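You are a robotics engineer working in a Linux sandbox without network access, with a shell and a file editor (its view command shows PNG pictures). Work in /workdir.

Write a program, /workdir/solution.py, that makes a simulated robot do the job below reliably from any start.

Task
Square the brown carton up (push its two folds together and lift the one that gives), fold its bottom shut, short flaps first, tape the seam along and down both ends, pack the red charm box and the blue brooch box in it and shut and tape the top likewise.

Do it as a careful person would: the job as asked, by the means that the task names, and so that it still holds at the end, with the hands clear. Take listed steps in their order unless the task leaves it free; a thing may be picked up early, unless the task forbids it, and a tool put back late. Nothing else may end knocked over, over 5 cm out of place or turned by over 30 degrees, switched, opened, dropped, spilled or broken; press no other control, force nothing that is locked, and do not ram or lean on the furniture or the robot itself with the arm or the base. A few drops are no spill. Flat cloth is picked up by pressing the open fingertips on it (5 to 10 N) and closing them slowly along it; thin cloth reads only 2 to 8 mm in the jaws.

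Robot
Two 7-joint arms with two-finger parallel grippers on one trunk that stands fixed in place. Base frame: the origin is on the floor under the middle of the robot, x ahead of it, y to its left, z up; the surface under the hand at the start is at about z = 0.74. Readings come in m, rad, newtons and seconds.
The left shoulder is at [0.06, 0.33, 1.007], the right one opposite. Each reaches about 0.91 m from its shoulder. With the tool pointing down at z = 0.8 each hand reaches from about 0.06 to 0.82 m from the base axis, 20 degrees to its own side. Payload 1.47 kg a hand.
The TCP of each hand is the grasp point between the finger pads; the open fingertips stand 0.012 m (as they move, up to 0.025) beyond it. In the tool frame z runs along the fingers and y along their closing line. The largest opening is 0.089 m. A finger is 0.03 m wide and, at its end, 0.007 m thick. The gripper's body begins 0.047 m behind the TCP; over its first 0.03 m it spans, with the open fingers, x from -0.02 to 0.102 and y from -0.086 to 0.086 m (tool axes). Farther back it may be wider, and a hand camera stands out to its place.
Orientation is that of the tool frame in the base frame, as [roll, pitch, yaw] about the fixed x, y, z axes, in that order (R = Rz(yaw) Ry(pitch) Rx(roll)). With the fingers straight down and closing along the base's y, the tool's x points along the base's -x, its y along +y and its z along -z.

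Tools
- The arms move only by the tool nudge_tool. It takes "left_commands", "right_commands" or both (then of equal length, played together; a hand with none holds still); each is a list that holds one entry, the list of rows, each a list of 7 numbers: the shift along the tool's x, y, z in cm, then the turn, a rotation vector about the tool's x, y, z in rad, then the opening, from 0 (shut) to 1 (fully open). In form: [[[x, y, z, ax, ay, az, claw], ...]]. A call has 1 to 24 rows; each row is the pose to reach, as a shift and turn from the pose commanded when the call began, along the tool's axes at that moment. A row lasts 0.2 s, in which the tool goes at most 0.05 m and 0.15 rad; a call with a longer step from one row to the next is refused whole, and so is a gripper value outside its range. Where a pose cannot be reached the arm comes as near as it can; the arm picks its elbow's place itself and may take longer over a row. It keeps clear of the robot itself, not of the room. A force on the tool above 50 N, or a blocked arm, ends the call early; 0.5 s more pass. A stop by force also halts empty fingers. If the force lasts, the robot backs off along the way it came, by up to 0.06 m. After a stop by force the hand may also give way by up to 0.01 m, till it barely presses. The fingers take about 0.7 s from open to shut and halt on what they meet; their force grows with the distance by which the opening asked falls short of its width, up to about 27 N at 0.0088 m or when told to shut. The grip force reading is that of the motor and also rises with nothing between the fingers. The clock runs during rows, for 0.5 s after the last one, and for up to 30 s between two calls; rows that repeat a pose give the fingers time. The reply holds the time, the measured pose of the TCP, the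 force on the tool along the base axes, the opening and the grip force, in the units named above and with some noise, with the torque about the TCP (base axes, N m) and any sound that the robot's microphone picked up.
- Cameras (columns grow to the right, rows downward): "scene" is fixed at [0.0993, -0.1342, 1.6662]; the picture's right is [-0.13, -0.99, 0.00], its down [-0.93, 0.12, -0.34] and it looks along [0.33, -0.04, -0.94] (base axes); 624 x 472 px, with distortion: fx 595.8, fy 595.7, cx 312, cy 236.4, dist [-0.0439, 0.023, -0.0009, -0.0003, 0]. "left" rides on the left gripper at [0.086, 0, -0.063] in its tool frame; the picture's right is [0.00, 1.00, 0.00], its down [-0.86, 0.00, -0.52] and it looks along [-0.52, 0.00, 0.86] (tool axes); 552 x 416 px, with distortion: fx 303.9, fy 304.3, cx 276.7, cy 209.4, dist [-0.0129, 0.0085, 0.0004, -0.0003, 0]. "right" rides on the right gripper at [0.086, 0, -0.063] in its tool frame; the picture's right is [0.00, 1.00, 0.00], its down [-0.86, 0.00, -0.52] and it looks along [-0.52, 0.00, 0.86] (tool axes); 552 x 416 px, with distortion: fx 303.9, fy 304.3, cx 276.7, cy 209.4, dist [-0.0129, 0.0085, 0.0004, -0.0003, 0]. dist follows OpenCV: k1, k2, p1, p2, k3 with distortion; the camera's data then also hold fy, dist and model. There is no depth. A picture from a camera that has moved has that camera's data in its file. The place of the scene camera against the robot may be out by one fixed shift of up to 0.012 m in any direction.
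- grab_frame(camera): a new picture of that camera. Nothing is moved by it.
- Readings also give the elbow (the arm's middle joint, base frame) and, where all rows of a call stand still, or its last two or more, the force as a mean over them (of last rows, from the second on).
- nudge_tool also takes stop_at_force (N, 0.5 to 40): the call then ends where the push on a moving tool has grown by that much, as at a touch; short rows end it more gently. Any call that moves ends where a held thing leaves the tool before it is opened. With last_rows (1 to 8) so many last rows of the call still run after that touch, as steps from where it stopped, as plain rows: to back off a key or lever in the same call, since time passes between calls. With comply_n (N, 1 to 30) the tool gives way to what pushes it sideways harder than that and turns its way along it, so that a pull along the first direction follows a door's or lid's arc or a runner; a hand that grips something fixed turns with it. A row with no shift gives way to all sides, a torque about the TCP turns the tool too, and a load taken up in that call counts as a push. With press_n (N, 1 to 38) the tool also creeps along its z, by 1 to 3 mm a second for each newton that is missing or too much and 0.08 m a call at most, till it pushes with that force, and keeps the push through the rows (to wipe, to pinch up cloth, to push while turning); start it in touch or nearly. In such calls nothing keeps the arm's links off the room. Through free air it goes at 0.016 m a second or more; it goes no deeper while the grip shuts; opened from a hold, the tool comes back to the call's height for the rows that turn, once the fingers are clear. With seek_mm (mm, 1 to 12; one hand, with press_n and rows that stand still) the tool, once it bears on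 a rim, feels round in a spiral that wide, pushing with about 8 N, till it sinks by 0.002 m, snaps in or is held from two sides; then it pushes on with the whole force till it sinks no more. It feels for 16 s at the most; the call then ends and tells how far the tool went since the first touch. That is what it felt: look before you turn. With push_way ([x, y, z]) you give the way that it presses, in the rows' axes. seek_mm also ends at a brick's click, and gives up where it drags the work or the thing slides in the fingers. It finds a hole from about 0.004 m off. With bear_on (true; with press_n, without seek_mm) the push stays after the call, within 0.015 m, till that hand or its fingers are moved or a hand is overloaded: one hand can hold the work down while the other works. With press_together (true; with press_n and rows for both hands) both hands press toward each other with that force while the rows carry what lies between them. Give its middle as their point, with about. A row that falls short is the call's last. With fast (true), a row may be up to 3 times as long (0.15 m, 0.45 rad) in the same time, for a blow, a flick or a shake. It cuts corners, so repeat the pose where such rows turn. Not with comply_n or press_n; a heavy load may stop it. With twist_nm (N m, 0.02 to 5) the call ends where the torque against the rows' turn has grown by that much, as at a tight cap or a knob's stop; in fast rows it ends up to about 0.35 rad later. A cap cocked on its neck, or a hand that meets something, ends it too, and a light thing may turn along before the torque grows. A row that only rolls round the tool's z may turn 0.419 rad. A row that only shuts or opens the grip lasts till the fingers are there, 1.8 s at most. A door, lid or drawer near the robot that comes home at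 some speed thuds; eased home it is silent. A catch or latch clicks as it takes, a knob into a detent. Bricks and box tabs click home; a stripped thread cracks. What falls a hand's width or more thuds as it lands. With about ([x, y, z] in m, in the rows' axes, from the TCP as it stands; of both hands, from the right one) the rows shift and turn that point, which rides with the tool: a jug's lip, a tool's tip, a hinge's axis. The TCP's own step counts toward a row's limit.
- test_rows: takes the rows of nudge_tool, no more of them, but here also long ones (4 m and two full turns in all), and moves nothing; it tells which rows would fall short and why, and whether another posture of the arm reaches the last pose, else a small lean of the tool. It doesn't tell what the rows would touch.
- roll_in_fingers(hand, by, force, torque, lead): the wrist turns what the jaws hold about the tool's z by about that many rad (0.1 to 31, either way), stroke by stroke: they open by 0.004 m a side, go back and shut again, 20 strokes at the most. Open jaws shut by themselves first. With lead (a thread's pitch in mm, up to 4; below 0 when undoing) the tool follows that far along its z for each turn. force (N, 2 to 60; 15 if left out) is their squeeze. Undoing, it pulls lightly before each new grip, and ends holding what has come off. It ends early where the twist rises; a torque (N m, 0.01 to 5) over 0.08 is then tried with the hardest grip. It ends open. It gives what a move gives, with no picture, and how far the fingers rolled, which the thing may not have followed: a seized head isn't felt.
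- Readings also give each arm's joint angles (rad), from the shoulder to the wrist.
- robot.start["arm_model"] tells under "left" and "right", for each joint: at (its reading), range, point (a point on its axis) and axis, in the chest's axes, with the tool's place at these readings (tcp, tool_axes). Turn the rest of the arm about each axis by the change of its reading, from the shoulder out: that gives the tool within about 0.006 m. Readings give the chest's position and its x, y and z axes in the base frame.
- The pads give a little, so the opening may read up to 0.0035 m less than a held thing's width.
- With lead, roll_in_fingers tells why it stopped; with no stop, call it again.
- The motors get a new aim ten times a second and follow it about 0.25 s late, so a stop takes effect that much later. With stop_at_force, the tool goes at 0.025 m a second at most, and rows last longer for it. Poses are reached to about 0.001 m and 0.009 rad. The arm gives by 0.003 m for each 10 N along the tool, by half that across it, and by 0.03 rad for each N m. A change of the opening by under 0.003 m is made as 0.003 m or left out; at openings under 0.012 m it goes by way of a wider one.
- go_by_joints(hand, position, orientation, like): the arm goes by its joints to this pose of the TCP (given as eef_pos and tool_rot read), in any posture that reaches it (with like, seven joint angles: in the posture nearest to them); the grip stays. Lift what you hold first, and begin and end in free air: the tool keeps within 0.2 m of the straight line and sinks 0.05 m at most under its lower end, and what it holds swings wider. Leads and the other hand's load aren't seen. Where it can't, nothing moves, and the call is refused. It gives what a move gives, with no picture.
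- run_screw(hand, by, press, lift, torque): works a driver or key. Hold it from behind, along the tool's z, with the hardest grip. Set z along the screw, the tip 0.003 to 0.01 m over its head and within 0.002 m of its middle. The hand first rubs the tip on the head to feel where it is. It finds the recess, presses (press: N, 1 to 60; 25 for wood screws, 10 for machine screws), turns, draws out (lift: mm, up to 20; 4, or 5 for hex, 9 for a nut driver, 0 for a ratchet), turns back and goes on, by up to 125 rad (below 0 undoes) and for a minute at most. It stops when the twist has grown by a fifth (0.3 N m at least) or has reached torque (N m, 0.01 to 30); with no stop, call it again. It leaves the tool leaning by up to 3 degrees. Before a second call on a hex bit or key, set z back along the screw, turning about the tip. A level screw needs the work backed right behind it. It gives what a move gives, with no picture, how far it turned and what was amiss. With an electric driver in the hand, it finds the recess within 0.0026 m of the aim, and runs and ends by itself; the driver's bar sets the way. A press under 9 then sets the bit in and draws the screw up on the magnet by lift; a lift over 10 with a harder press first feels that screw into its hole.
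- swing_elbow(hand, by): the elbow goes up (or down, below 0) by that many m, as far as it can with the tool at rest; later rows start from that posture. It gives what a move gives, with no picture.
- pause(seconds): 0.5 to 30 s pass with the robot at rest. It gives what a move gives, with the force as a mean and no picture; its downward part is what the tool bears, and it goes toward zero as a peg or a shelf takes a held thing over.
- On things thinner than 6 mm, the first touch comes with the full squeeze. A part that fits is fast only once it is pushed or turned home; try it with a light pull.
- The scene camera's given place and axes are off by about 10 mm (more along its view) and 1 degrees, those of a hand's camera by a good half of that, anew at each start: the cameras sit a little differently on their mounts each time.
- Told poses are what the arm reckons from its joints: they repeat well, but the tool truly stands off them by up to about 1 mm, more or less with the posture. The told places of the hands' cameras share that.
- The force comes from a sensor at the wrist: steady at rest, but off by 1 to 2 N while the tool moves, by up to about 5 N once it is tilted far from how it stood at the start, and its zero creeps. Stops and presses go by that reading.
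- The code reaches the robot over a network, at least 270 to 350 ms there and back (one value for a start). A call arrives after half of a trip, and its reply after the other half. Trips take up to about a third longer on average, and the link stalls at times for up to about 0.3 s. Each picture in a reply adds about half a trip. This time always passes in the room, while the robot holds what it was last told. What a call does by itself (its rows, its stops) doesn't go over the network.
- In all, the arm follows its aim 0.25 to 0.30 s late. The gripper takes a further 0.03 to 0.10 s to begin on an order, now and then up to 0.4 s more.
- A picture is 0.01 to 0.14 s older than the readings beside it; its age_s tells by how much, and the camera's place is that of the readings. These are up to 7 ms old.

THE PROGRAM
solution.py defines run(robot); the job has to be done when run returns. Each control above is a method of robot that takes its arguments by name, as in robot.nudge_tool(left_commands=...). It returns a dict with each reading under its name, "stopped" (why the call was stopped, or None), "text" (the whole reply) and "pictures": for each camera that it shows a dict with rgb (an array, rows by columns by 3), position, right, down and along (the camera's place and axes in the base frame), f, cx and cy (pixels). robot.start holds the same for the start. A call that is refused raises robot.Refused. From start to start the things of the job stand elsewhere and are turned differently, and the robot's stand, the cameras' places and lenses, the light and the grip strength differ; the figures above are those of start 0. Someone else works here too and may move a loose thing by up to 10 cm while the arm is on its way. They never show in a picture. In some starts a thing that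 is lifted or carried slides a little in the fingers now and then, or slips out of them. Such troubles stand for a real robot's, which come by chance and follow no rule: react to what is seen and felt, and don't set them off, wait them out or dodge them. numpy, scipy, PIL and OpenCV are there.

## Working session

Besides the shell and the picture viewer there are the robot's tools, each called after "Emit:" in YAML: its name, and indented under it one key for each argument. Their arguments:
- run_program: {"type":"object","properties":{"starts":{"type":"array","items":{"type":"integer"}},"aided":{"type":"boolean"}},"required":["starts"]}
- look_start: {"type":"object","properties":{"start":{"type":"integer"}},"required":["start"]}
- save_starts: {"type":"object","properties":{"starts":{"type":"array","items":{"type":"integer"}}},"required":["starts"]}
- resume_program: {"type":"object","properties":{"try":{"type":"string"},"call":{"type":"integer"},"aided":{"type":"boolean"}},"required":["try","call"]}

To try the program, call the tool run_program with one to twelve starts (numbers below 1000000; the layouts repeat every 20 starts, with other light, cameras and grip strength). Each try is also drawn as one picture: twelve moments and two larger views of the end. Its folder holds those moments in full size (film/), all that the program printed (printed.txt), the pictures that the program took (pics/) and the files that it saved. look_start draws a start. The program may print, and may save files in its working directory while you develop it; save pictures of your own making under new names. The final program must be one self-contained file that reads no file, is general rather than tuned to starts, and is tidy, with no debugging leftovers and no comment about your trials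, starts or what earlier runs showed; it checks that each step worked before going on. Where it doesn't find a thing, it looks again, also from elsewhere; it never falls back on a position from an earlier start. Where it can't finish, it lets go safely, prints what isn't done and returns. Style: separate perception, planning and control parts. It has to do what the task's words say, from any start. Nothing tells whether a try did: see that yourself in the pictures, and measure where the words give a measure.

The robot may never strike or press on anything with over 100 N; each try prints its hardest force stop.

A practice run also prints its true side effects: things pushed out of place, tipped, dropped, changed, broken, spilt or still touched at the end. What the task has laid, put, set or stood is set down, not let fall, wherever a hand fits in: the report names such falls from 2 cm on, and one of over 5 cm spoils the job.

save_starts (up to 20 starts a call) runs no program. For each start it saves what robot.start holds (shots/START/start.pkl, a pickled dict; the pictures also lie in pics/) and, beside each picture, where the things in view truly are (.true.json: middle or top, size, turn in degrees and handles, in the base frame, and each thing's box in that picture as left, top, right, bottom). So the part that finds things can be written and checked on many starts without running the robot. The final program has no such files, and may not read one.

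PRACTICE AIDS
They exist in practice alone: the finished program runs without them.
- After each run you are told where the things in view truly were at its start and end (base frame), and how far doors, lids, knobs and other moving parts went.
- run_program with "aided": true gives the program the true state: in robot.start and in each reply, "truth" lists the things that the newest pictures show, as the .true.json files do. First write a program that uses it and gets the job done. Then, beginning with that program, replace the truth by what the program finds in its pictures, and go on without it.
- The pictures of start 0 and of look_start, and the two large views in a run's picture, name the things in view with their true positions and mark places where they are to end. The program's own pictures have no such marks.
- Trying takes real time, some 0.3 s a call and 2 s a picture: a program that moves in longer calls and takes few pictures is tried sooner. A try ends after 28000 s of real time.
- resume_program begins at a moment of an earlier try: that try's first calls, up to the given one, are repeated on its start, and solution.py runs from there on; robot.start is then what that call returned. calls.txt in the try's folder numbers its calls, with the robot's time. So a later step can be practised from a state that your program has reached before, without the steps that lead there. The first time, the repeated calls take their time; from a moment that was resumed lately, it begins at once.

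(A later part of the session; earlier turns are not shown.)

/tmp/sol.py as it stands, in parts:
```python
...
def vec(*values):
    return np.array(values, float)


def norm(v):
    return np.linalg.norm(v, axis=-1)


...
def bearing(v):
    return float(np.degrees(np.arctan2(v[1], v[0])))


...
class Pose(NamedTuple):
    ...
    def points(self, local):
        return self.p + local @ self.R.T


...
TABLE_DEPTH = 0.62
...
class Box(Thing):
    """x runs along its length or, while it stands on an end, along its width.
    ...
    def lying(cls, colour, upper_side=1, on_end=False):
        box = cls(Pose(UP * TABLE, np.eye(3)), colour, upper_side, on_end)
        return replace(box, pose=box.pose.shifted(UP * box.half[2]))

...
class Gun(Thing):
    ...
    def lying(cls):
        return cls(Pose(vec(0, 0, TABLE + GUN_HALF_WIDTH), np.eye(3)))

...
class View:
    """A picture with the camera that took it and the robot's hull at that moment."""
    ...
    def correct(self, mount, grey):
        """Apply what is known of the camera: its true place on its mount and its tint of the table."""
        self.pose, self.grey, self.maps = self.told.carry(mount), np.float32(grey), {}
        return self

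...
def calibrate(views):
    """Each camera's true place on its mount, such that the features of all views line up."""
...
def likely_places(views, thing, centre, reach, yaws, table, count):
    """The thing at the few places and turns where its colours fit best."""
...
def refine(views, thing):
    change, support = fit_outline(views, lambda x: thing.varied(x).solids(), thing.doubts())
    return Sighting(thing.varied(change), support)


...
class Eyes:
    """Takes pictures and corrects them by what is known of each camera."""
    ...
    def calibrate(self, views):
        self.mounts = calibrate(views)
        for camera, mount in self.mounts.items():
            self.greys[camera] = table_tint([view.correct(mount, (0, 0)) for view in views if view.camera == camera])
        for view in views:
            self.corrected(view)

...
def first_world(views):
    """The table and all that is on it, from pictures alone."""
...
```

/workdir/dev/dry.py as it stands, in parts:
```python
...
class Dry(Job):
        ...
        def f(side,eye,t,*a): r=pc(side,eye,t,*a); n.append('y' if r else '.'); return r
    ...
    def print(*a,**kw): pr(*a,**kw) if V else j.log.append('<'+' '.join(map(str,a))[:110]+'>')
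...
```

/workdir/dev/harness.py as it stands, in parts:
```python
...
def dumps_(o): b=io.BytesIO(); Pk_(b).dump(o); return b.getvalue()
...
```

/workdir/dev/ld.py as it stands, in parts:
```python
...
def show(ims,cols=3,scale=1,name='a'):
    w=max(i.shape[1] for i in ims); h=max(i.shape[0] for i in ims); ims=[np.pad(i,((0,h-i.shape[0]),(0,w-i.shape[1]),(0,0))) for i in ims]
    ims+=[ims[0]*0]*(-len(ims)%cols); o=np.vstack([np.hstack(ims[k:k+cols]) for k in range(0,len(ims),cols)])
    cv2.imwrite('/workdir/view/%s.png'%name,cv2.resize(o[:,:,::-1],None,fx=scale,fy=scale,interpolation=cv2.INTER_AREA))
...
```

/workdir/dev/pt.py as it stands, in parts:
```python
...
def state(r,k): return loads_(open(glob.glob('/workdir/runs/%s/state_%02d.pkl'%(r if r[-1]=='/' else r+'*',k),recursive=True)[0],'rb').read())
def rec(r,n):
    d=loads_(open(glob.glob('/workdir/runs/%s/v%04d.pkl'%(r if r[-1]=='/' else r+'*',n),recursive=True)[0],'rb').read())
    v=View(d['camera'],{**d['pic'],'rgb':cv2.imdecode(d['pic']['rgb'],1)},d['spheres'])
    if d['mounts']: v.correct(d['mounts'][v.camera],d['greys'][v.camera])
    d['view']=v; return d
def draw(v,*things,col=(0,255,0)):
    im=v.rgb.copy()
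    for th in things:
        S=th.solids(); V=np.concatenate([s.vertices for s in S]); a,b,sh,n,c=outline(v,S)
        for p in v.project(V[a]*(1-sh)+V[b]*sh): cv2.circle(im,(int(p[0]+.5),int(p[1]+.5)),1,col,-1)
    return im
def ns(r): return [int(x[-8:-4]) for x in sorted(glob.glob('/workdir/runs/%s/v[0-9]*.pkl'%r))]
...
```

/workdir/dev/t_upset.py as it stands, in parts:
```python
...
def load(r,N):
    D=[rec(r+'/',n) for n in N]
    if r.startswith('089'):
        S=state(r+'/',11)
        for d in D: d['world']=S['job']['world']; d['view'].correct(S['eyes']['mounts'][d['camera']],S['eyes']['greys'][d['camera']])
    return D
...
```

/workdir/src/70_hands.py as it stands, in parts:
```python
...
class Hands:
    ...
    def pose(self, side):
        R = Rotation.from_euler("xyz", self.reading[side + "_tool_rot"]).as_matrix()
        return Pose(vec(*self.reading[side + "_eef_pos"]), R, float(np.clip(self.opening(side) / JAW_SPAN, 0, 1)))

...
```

```bash
cd /workdir && cat > /tmp/r160.py <<'EOF'
exec(open('/workdir/dev/pt.py').read())
def pic(f):
    d=json.load(open(f[:-4]+'.json')); d['rgb']=cv2.imread(f)[...,::-1]; return d
F=[f for f in sorted(glob.glob('/workdir/runs/095_start160/pics/*.png')) if '000_' not in f]
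D=[rec('096_start160/',n) for n in ns('096_start160')[:11]]
V=[View(d['camera'],pic(f),d['spheres']) for d,f in zip(D,F)]
print([round(norm(v.told.p-d['view'].told.p),4) for v,d in zip(V,D)])
E=Eyes(None); E.calibrate(V); W=first_world(V)
S=state('096_start160/',4); W2=S['job']['world']
for w in (W,W2):
    print('table',w.table.pose.p,bearing(w.table.pose.R[:,0]),w.table.width)
    for b in w.fixtures[2:4]: print(' leaf',b.centre,b.half,b.axes[:,0])
    for t in w.things.values(): print(' ',t.name,t.pose.p,round(t.yaw,1))
open('/tmp/w160.pkl','wb').write(dumps_((W,E.mounts,E.greys)))
EOF
python3 /tmp/r160.py; sed -n 1,30p src/70_hands.py; grep -n "^def top" -A16 dev/dry.py
```

```text
[np.float64(0.0012), np.float64(0.0006), np.float64(0.0008), np.float64(0.0002), np.float64(0.0009), np.float64(0.0005), np.float64(0.0007), np.float64(0.0003), np.float64(0.0), np.float64(0.0007), np.float64(0.0007)]
table [ 0.166 -0.641  0.   ] -3.5000000000000004 0.7900000000000007
 leaf [ 0.67  -0.216  0.858] [0.03  0.21  0.153] [ 0.867  0.027 -0.498]
 leaf [ 0.715 -0.214  0.839] [0.048 0.21  0.099] [1.    0.031 0.   ]
  carton [ 0.389 -0.282  0.746] -108.8
  red box [ 0.299 -0.572  0.755] -4.1
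  blue box [ 0.339 -0.002  0.757] -86.5
  tape gun [ 0.528 -0.595  0.769] 1.5
table [ 0.166 -0.641  0.   ] -3.5000000000000004 0.7900000000000007
 leaf [ 0.67  -0.215  0.858] [0.03  0.21  0.153] [ 0.867  0.029 -0.498]
 leaf [ 0.716 -0.214  0.839] [0.048 0.21  0.099] [0.999 0.033 0.   ]
  carton [ 0.38  -0.214  0.867] -90.9
  red box [0.513 0.016 0.755] -96.6
  blue box [ 0.34  -0.001  0.757] 92.0
  tape gun [ 0.529 -0.591  0.769] 2.7
# ======================================================================================
# Control
# ======================================================================================

ROW_SHIFT, ROW_TURN, CALL_ROWS = 0.045, 0.14, 24
STRIDE, LOADED_STRIDE = 0.9, 0.45


class Hands:
    """The robot's controls, in poses of the base frame."""

    def __init__(self, robot):
        self.robot = robot
        self.reading = dict(robot.start)
        chest = Pose(vec(*self.reading["chest position"]),
                     Rotation.from_matrix(np.array(self.reading["chest axes"]).T).as_matrix())
        self.arms = {side: Arm(self.reading["arm_model"][side], chest) for side in SIDES}
        self.aim = {side: self.pose(side) for side in SIDES}
        self.load = {side: NO_LOAD for side in SIDES}
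        self.heard = ""

    def pose(self, side):
        R = Rotation.from_euler("xyz", self.reading[side + "_tool_rot"]).as_matrix()
        return Pose(vec(*self.reading[side + "_eef_pos"]), R, float(np.clip(self.opening(side) / JAW_SPAN, 0, 1)))

    def joints(self, side):
        return vec(*self.reading[side + "_joint angles"])

    def force(self, side):
        return vec(*self.reading[side + "_wrist_force"])
```

```bash
cd /workdir && cat >> /tmp/r160.py <<'EOF'
t=Box.lying('red'); table=W.table
centre = table.pose.points(vec(TABLE_DEPTH / 2, table.width / 2, 0)); yaws=np.arange(-180,181,5.)
for VV in (V,[d['view'].correct(S['eyes']['mounts'][d['camera']],S['eyes']['greys'][d['camera']]) for d in D]):
    for g in likely_places(VV,t,centre,table.width/2+.05,yaws,table,6):
        s=refine(VV,g); print(g.pose.p,g.yaw,'->',s.thing.pose.p,round(s.thing.yaw),round(s.support,2))
    print('true',refine(VV,W2.things['red box']).support)
show([draw(v,W.things['red box'],W2.things['red box']) for v in V],4,0.6)
EOF
python3 /tmp/r160.py | tail -14
```

```text
[ 0.3   -0.57   0.755] 0.0 -> [ 0.299 -0.572  0.755] -4 0.54
[ 0.3   -0.57   0.755] -175.0 -> [ 0.303 -0.587  0.755] -177 0.44
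[ 0.3   -0.57   0.755] 175.0 -> [ 0.299 -0.572  0.755] 175 0.54
[0.508 0.014 0.755] -95.0 -> [0.512 0.016 0.755] -97 1.0
[0.508 0.014 0.755] 85.0 -> [0.512 0.016 0.755] 83 1.0
[ 0.3   -0.57   0.755] 10.0 -> [ 0.303 -0.586  0.755] 5 0.47
true 1.0
[ 0.3   -0.57   0.755] 0.0 -> [ 0.299 -0.571  0.755] -5 0.56
[ 0.3   -0.57   0.755] -180.0 -> [ 0.299 -0.571  0.755] 175 0.56
[0.508 0.014 0.755] -95.0 -> [0.512 0.016 0.755] -97 1.0
[0.508 0.014 0.755] 85.0 -> [0.512 0.016 0.755] 83 1.0
[ 0.3   -0.562  0.755] 10.0 -> [ 0.302 -0.585  0.755] 5 0.55
[ 0.3   -0.562  0.755] -170.0 -> [ 0.302 -0.585  0.755] -175 0.55
true 1.0
```

View /workdir/view/a.png

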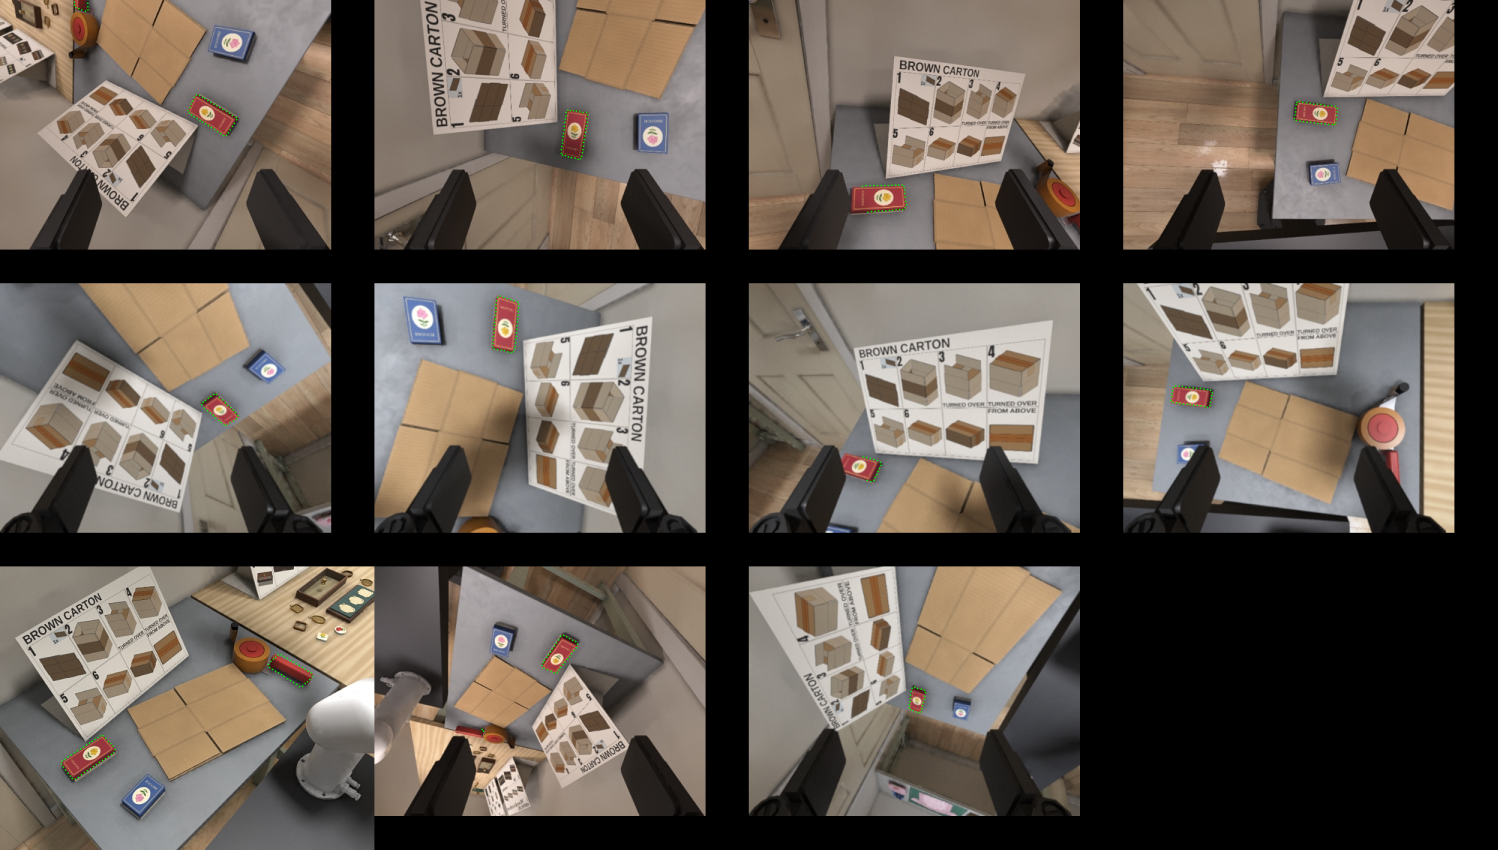

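```bash
cd /workdir && python3 - <<'EOF'
exec(open('/workdir/dev/ld.py').read())
P='/workdir/runs/095_start164/pics/'
show([cv2.imread(P+n+'.png')[...,::-1] for n in ('761_scene','763_right','767_scene','768_right','771_scene','772_right')],3,0.8)
EOF
grep -n "" runs/095_start164/calls.txt | sed -n 600,660p | awk '{printf "%s:%s:%s ", $1,$2,substr($4,1,2)}' | sed 's/[0-9]*:\([0-9]*:\)/\1/g'; ls runs/095_start164/pics | grep png | tail -62 | head -30 | tr '\n' ' '
```

```text
600:1025.6:go 601:1027.3:go 602:1029.1:go 603:1030.9:go 604:1032.7:go 605:1036.5:nu 606:1041.0:nu 607:1045.4:nu 608:1046.4:nu 609:1048.1:nu 610:1050.1:go 611:1052.1:go 612:1054.1:go 613:1055.1:nu 614:1056.4:pa 615:1059.2:nu 616:1060.2:nu 617:1061.3:nu 618:1064.6:nu 619:1065.9:pa 620:1067.3:nu 621:1068.7:nu 622:1070.4:nu 623:1071.4:nu 624:1074.2:nu 625:1077.9:nu 626:1079.7:nu 627:1081.7:go 628:1083.7:go 629:1085.7:go 630:1087.3:nu 631:1088.8:go 632:1091.0:go 633:1092.7:go 634:1094.2:go 635:1096.7:nu 636:1097.0:gr 637:1097.4:gr 638:1097.8:gr 639:1100.6:nu 640:1103.0:go 641:1104.8:go 642:1105.1:gr 643:1105.5:gr 644:1107.6:nu 645:1111.8:nu 646:1112.1:gr 647:1112.5:gr 648:1117.0:nu 649:1118.6:nu 650:1122.4:nu 651:1124.0:go 652:1126.4:go 653:1128.4:nu 654:1128.7:gr 655:1129.1:gr 656:1129.6:gr 657:1131.5:nu 658:1133.2:go 659:1135.0:go 660:1135.3:gr 571_scene.png 572_left.png 573_right.png 576_scene.png 577_left.png 578_right.png 588_scene.png 589_left.png 590_right.png 595_scene.png 596_right.png 599_scene.png 600_right.png 615_scene.png 616_left.png 617_right.png 674_scene.png 675_left.png 676_right.png 680_scene.png 681_right.png 684_scene.png 685_right.png 692_scene.png 693_left.png 694_right.png 698_scene.png 699_right.png 703_scene.png 704_left.png 
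```

View /workdir/view/a.png

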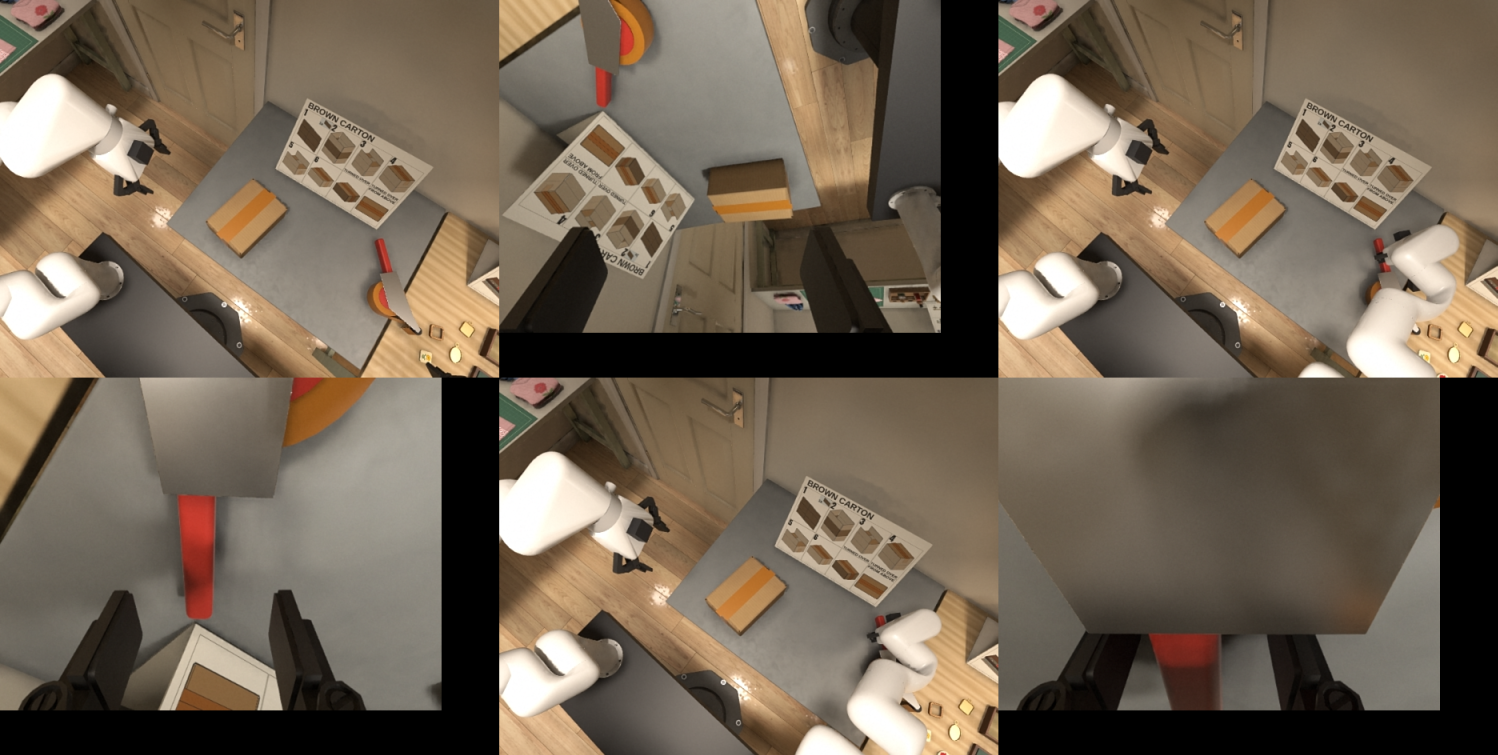

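```bash
cd /workdir; sed -n 30,140p src/70_hands.py; cat src/75_mover.py src/78_worker.py src/79_taper.py
```

```text
        return vec(*self.reading[side + "_wrist_force"])

    def opening(self, side):
        return self.reading[side + "_opening"]

    def spheres(self, side):
        return np.r_[hand_spheres(self.pose(side).grip), self.load[side]]

    def hull(self, side):
        return self.arms[side].hull(self.joints(side), self.spheres(side))

    def note(self, reply):
        self.reading.update(reply)
        self.heard += " ".join(line for line in reply["text"].split("\n") if line.startswith("heard"))
        return reply["stopped"]

    def rest(self, seconds=0.5):
        self.note(self.robot.pause(seconds=seconds))

    def picture(self, camera):
        reply = self.robot.grab_frame(camera=camera)
        self.note(reply)
        return self.view(camera, reply["pictures"][camera])

    def view(self, camera, picture):
        hulls = [self.arms[side].hull(self.joints(side), hand_spheres(self.pose(side).grip)) for side in SIDES]
        return View(camera, picture, np.concatenate([np.c_[centres, radii] for centres, radii in hulls]))

    def hop(self, side, goal, stride, retry=True):
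        """Go straight by the joints to a posture; where that is refused, in shorter strides or by the tool."""
        start = self.joints(side)
        count = int(np.ceil(np.abs(goal - start).max() / stride + 1e-9))
        for t in np.arange(1, count + 1) / count:
            q = start + (goal - start) * t
            pose = self.arms[side].pose(q, self.aim[side].grip)
            try:
                stop = self.note(self.robot.go_by_joints(
                    hand=side, position=pose.p.tolist(), like=q.tolist(),
                    orientation=Rotation.from_matrix(pose.R).as_euler("xyz").tolist()))
            except self.robot.Refused:
                stop = self.hop(side, q, stride / 4, False) if retry else self.move(side, pose, step=0.02)
            self.aim[side] = self.pose(side).gripping(pose.grip) if stop else pose
            if stop:
                return stop
        return None

    def follow(self, paths, step=ROW_SHIFT, patience=3, **options):
        """Lead the hands together through their lists of poses; returns why they stopped, if they did.

        Card that springs off a pad is reported as a held thing lost; hands with no load go on after that.
        """
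        rows, last = {side: [] for side in paths}, dict(self.aim)
        for goals in zip(*paths.values()):
            goals = dict(zip(paths, goals))
            count = max(max(norm(goal.p - last[side].p) / step,
                            norm(to_rotvec(last[side].R.T @ goal.R)) / ROW_TURN) for side, goal in goals.items())
            count = int(np.ceil(count + 1e-9))
            for side, goal in goals.items():
                rows[side] += [last[side].toward(goal, (k + 1) / count) for k in range(count)]
            last.update(goals)
        while rows[side]:
            part = {side: poses[:CALL_ROWS] for side, poses in rows.items()}
            commands = {side + "_commands": [[self.row(side, pose) for pose in poses]] for side, poses in part.items()}
            stop = self.note(self.robot.nudge_tool(**commands, **options))
            for side, poses in part.items():
                self.aim[side] = self.pose(side).gripping(poses[-1].grip) if stop else poses[-1]
            if stop and "held thing" in stop and not any(len(self.load[side]) for side in paths) and patience:
                done = int(re.search(r"row (\d+)|$", stop)[1] or 1) - 1
                return self.follow({side: poses[done:] for side, poses in rows.items()}, step, patience - 1, **options)
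            if stop or any(map(self.fell_short, paths)):
                return stop or "an arm fell short of its aim"
            rows = {side: poses[CALL_ROWS:] for side, poses in rows.items()}
        return None

    def fell_short(self, side):
        return norm(self.pose(side).p - self.aim[side].p) > 0.01 + 0.0012 * norm(self.force(side))

    def holds(self, side):
        """Whether something keeps the jaws from shutting as far as they were told to."""
        return self.opening(side) > self.aim[side].grip * JAW_SPAN + 0.0018

    def row(self, side, pose):
        local = self.aim[side].inverse().carry(pose)
        shift, twist = local.p * 100, Rotation.from_matrix(local.R).as_rotvec()
        return [*shift.tolist(), *twist.tolist(), float(np.clip(pose.grip, 0, 1))]

    def move(self, side, *poses, **options):
        return self.follow({side: poses}, **options)

    def shift(self, side, by, **options):
        return self.move(side, self.aim[side].shifted(by), **options)

    def grip(self, side, grip):
        if abs(grip - self.aim[side].grip) > 0.01:
            self.aim[side] = self.aim[side].gripping(grip)
            self.move(side, self.aim[side])

    def bear(self, ways, force, unloaded, give):
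        """Shift the hands, each along its way, till they push with a force; give is in metres a newton."""
        for tries_left in range(4, -1, -1):
            missing = force + np.mean([(self.force(side) - unloaded[side]) @ way for side, way in ways.items()])
            if abs(missing) < 0.15 * force or not tries_left:
                return force - missing
            by = np.clip(missing * give, -0.004, 0.004)
            self.follow({side: [self.aim[side].shifted(way * by)] for side, way in ways.items()})


class Mover:
    """Brings the arms through free air to where their work begins."""

    def __init__(self, hands, planner):
        self.hands, self.planner = hands, planner
        self.blocks = lambda: UNSEEN_ROOM
        self.middle = vec(0.5, -0.1, TABLE)
        self.cares = {side: () for side in SIDES}
        self.standing_by = {}

    def routes(self, goals, order):
        hulls, routes = {side: self.hands.hull(side) for side in SIDES}, {}
        for side in order:
            (q, grip), load = goals[side], self.hands.load[side]
            hand = np.r_[hand_spheres(min(grip, self.hands.pose(side).grip)), load]
            routes[side] = self.planner.route(side, self.hands.joints(side), q, hand, self.blocks(),
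                                              hulls[other(side)], self.cares[side])
            if routes[side] is None:
                return None
            hulls[side] = self.hands.arms[side].hull(q, np.r_[hand_spheres(grip), load])
        return routes

    def reach(self, goals):
        """Go to postures and openings, given by side; tells whether there was a way."""
        routes = next(filter(None, (self.routes(goals, order) for order in itertools.permutations(goals))), {})
        for side, route in routes.items():
            grip = goals[side][1]
            self.hands.grip(side, min(grip, self.hands.aim[side].grip))
            for q in route:
                stop = self.hands.hop(side, q, LOADED_STRIDE if len(self.hands.load[side]) else STRIDE)
                if stop:
                    raise Setback(f"the {side} arm did not get through: {stop}")
            self.hands.grip(side, grip)
        return bool(routes)

    def point_camera(self, side, eye, target, rolls=range(-180, 180, 30)):
        """Bring a hand's camera to a viewpoint; tells whether there was a way."""
        load, needs = self.hands.load[side], self.cares[side][:1]
        grip = self.hands.aim[side].grip if len(load) else 1.0
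        poses = [camera_pose(eye, target, roll, grip) for roll in rolls]
        choices = [(pose,) for pose in poses if all(need(pose.p, pose.R) > 0 for need in needs)]
        tracks = choices and self.planner.tracks(side, lambda pose: {"hover": [pose]}, choices, self.blocks(),
                                                 load=load, near=self.hands.joints(side), seeds=8)
        return any(self.reach({side: (track.q[0], grip)}) for track in tracks[:4])

    def stands_by(self, side):
        return side in self.standing_by and norm(self.hands.joints(side) - self.standing_by[side]) < 0.05

    def retire(self, side, further=0.0):
        """Bring an arm out of the way, to where its camera overlooks the table."""
        out = self.hands.arms[side].mirror
        for y, z in ((0.42, 1.22), (0.46, 1.3), (0.36, 1.36)):
            if self.point_camera(side, vec(0.36, self.middle[1] + out * (y + further), z), self.middle + UP * 0.08):
                self.standing_by[side] = self.hands.joints(side)
                return

    def stand_by(self, *sides):
        """Each arm gets two tries, for the other may be in its way at first."""
        for side in 2 * (sides or SIDES):
            if not self.stands_by(side):
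                self.retire(side)
        if not all(map(self.stands_by, sides or SIDES)):
            raise Setback("an arm found no way out")

    def give_way(self, side, track):
        """An arm that stands by goes further off if the other's work comes near it."""
        for further in (0.1, 0.2):
            if self.stands_by(side) and sphere_gap(track.centres, track.radii, *self.hands.hull(side)).min() < 0.04:
                self.retire(side, further)

    def begin(self, plan, thing):
        """Bring the hands of a plan to their first poses."""
        paths = plan.paths(thing)
        for side, track in plan.tracks.items():
            if other(side) not in paths:
                self.give_way(other(side), track)
        goals = {side: (track.q[0], paths[side]["hover"][0].grip) for side, track in plan.tracks.items()}
        if not self.reach(goals):
            raise Setback("there is no way to where the work begins")


def adjusted(poses, planned, actual):
    """Poses with the same offset, in the tool's own axes, as an actual pose has from a planned one."""
    offset = planned.inverse().carry(actual)
    return [pose.carry(offset).gripping(pose.grip) for pose in poses]


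class Worker:
    """Plays the skills' paths, given by side and stage, and feels whether they take hold."""

    def __init__(self, hands):
        self.hands = hands

    def play(self, paths, *stages, step=0.02, guard=None, patience=3):
        """With a guard the hands go slowly, and it is a setback if they meet that much more force."""
        poses = {side: sum((path[stage] for stage in stages), []) for side, path in paths.items()}
        stop = self.hands.follow(poses, step, patience, **({"stop_at_force": guard} if guard else {}))
        if stop:
            raise Setback(stop)

    def approach(self, paths, *stages):
        self.play(paths, *stages, guard=12)

    def forces(self, paths):
        self.hands.rest()
        return {side: self.hands.force(side) for side in paths}

    def press(self, paths, stage, ways, force, give, later=(), step=0.008):
        """Play a stage that ends in touch, set the push, and pass on to later stages how far that took the hands."""
        unloaded = self.forces(paths)
        self.play(paths, stage, step=step)
        if self.hands.bear(ways, force, unloaded, give) < 0.5 * force:
            raise Setback("the hand did not meet the carton")
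        for side, path in paths.items():
            path.update({name: adjusted(path[name], path[stage][-1], self.hands.aim[side]) for name in later})

    def drag(self, paths):
        for side, path in paths.items():
            self.press({side: path}, "touch", {side: -UP}, 7.0, 0.0004, ["slide"], step=0.004)
        self.play(paths, "slide", step=0.012)
        self.play(paths, "leave")

    def square(self, paths):
        self.approach(paths, "down")
        unloaded = self.forces(paths)
        self.play(paths, "pop", step=0.005)
        if max(norm(self.hands.force(side) - unloaded[side]) for side in paths) > 21:
            self.play(paths, "down", "near", "hover", step=0.01)
            raise Setback("the fold did not give")
        self.play(paths, "rise", step=0.01)
        self.play(paths, "pin", step=0.005)
        if max(self.hands.force(side)[2] - unloaded[side][2] for side in paths) < 9:
            raise Setback("the hand did not pin the carton")
        self.play(paths, "overfold")
        self.play(paths, "back", step=0.015)
        self.play(paths, "leave", step=0.015)

    def tip(self, paths):
        ways = {side: unit(path["pinch"][0].p - path["near"][0].p) for side, path in paths.items()}
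        self.press(paths, "pinch", ways, 9.0, 0.0006, ["turn", "down"], step=0.01)
        self.play(paths, "turn", step=0.025)
        self.play(paths, "down", "release", step=0.008)
        self.play(paths, "leave", step=0.03)

    def carry(self, paths):
        (side, path), = paths.items()
        self.hands.grip(side, path["carry"][0].grip)
        if not self.hands.holds(side):
            raise Setback("the grip did not take hold")
        self.play(paths, "carry", step=0.015, patience=0)
        self.play(paths, "down", step=0.008)
        self.hands.grip(side, path["release"][0].grip)
        self.play(paths, "leave")

    def fold_short(self, paths):
        """Flaps that come to rest on what is packed are folded far enough."""
        self.play({side: {"fold": path["fold"][:-2]} for side, path in paths.items()}, "fold", guard=20)
        self.hands.follow({side: path["fold"][-2:] for side, path in paths.items()}, stop_at_force=7)
        self.play(paths, "back", "leave")

    def fold_long(self, paths):
        self.play(paths, "hold", guard=25)
        self.play(paths, "first", guard=35)
        self.play(paths, "cross")
        self.play(paths, "second", guard=35)
        self.play(paths, "back", "leave")

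    def grasp(self, paths, width):
        (side, path), = paths.items()
        self.hands.grip(side, path["lift"][0].grip)
        if not self.hands.holds(side) or abs(self.hands.opening(side) - width + 0.001) > 0.0045:
            self.hands.grip(side, path["near"][0].grip)
            self.play(paths, "hover")
            raise Setback("the grip did not take hold")

    def set_down(self, paths):
        """Lower what is held till it stands, and let go; if it meets something early, take it up again."""
        (side, path), = paths.items()
        self.play(paths, "hover")
        if not self.hands.move(side, *path["near"], step=0.01, stop_at_force=4.0):
            self.hands.move(side, path["down"][0].shifted(-UP * 0.01), step=0.002, stop_at_force=3.0)
        if not self.hands.holds(side):
            raise Setback("the hand lost what it held")
        if self.hands.aim[side].p[2] > path["down"][0].p[2] + 0.022:
            raise Setback("something is in the way of what is set down")
        self.hands.load[side] = NO_LOAD
        self.hands.grip(side, path["release"][0].grip)
        self.play(paths, "leave", step=0.015)

    def set_down_here(self, side, open_grip):
        """Lower what is held straight down, and let go only if something bears it."""
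        stop = self.hands.shift(side, UP * (TABLE - self.hands.aim[side].p[2]), step=0.005, stop_at_force=3.0)
        if stop and not self.hands.fell_short(side):
            self.hands.load[side] = NO_LOAD
            self.hands.grip(side, open_grip)
            self.hands.shift(side, UP * HOVER, step=0.015)

    @contextmanager
    def holding(self, paths):
        """Keep the left hand pressed on the lid meanwhile."""
        self.play(paths, "hover")
        self.press(paths, "press", {"left": -UP}, 12.0, 0.0005)
        yield
        self.play(paths, "hover")

    def withdraw(self, carton):
        """Let go of the carton, and raise the hands from wherever they are till they are clear of it."""
        block, = carton.blocks()
        height, paths = block.corners()[:, 2].max() + 0.06, {}
        for side in SIDES:
            loaded = len(self.hands.load[side])
            if self.hands.holds(side) and not loaded:
                self.hands.shift(side, -UP * 0.025, step=0.002, stop_at_force=3.0)
                self.hands.grip(side, 0.5)
            aim = self.hands.aim[side]
            lowest = aim.points(self.hands.spheres(side)[:, :3])[:, 2].min()
            if lowest < height:
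                outside = block.distance(aim.p) > -0.005 and not loaded
                back = aim.shifted(UP * 0.005 + unit(at_height(aim.p - block.centre, 0)) * 0.02 * outside)
                paths[side] = [back, back.shifted(UP * (height - lowest))]
        for side in [*paths] * 2:
            self.hands.move(side, paths[side].pop(0), step=0.01, stop_at_force=15.0)


class Taper:
    """Leads the gun along its path. The tape takes only under a firm push, and is then heard to rip off the roll.

    rips counts that sound for each end of the carton; the gun goes toward the end that direction names.
    """

    def __init__(self, worker, path, direction, rips):
        self.worker, self.hands, self.path, self.direction, self.rips = worker, worker.hands, path, direction, rips
        self.onward = unit(path["start"][1].p - path["start"][0].p)
        self.unloaded, self.extra = None, np.zeros(3)

    def lead(self, poses, step=0.006, guard=None):
        self.worker.play({"right": {"on": [pose.shifted(self.extra) for pose in poses]}}, "on", step=step, guard=guard)

    def roll(self, stage, way, force, give):
        """Set the push anew at each pose, and harder where the tape is not heard; returns how often it was."""
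        self.hands.heard = ""
        for index, pose in enumerate(self.path[stage]):
            self.lead([pose])
            if self.hands.bear({"right": way}, force, self.unloaded, give) < 0.5 * force:
                raise Setback("the gun did not meet the carton")
            self.extra = self.hands.aim["right"].p - pose.p
            if self.hands.heard.count("rip") <= index:
                self.hands.bear({"right": way}, 1.3 * force, self.unloaded, give)
        return self.hands.heard.count("rip")

    def start(self):
        self.lead(self.path["hover"], step=0.02)
        self.lead(self.path["near"], step=0.02, guard=12)
        self.unloaded = self.worker.forces(["right"])
        self.rips[-self.direction] += self.roll("climb", self.onward, 5.8, 0.0018)
        self.extra = np.zeros(3)
        self.lead(self.path["onto"])
        self.roll("start", -UP, 8.0, 0.0005)

    def cross(self):
        self.roll("along", -UP, 8.0, 0.0006)

    def finish(self):
        self.extra = np.clip(self.extra, -0.004, 0.004)
        self.lead(self.path["corner"])
        self.unloaded = self.worker.forces(["right"])
        self.rips[self.direction] += self.roll("down", -self.onward, 5.8, 0.0012)
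        for _ in range(3):
            self.lead(self.path["cut"])
            if "snap" in self.hands.heard:
                return self.lead(self.path["leave"], step=0.01)
            self.extra = self.extra - self.onward * 0.002
        raise Setback("the tape was not cut")
```

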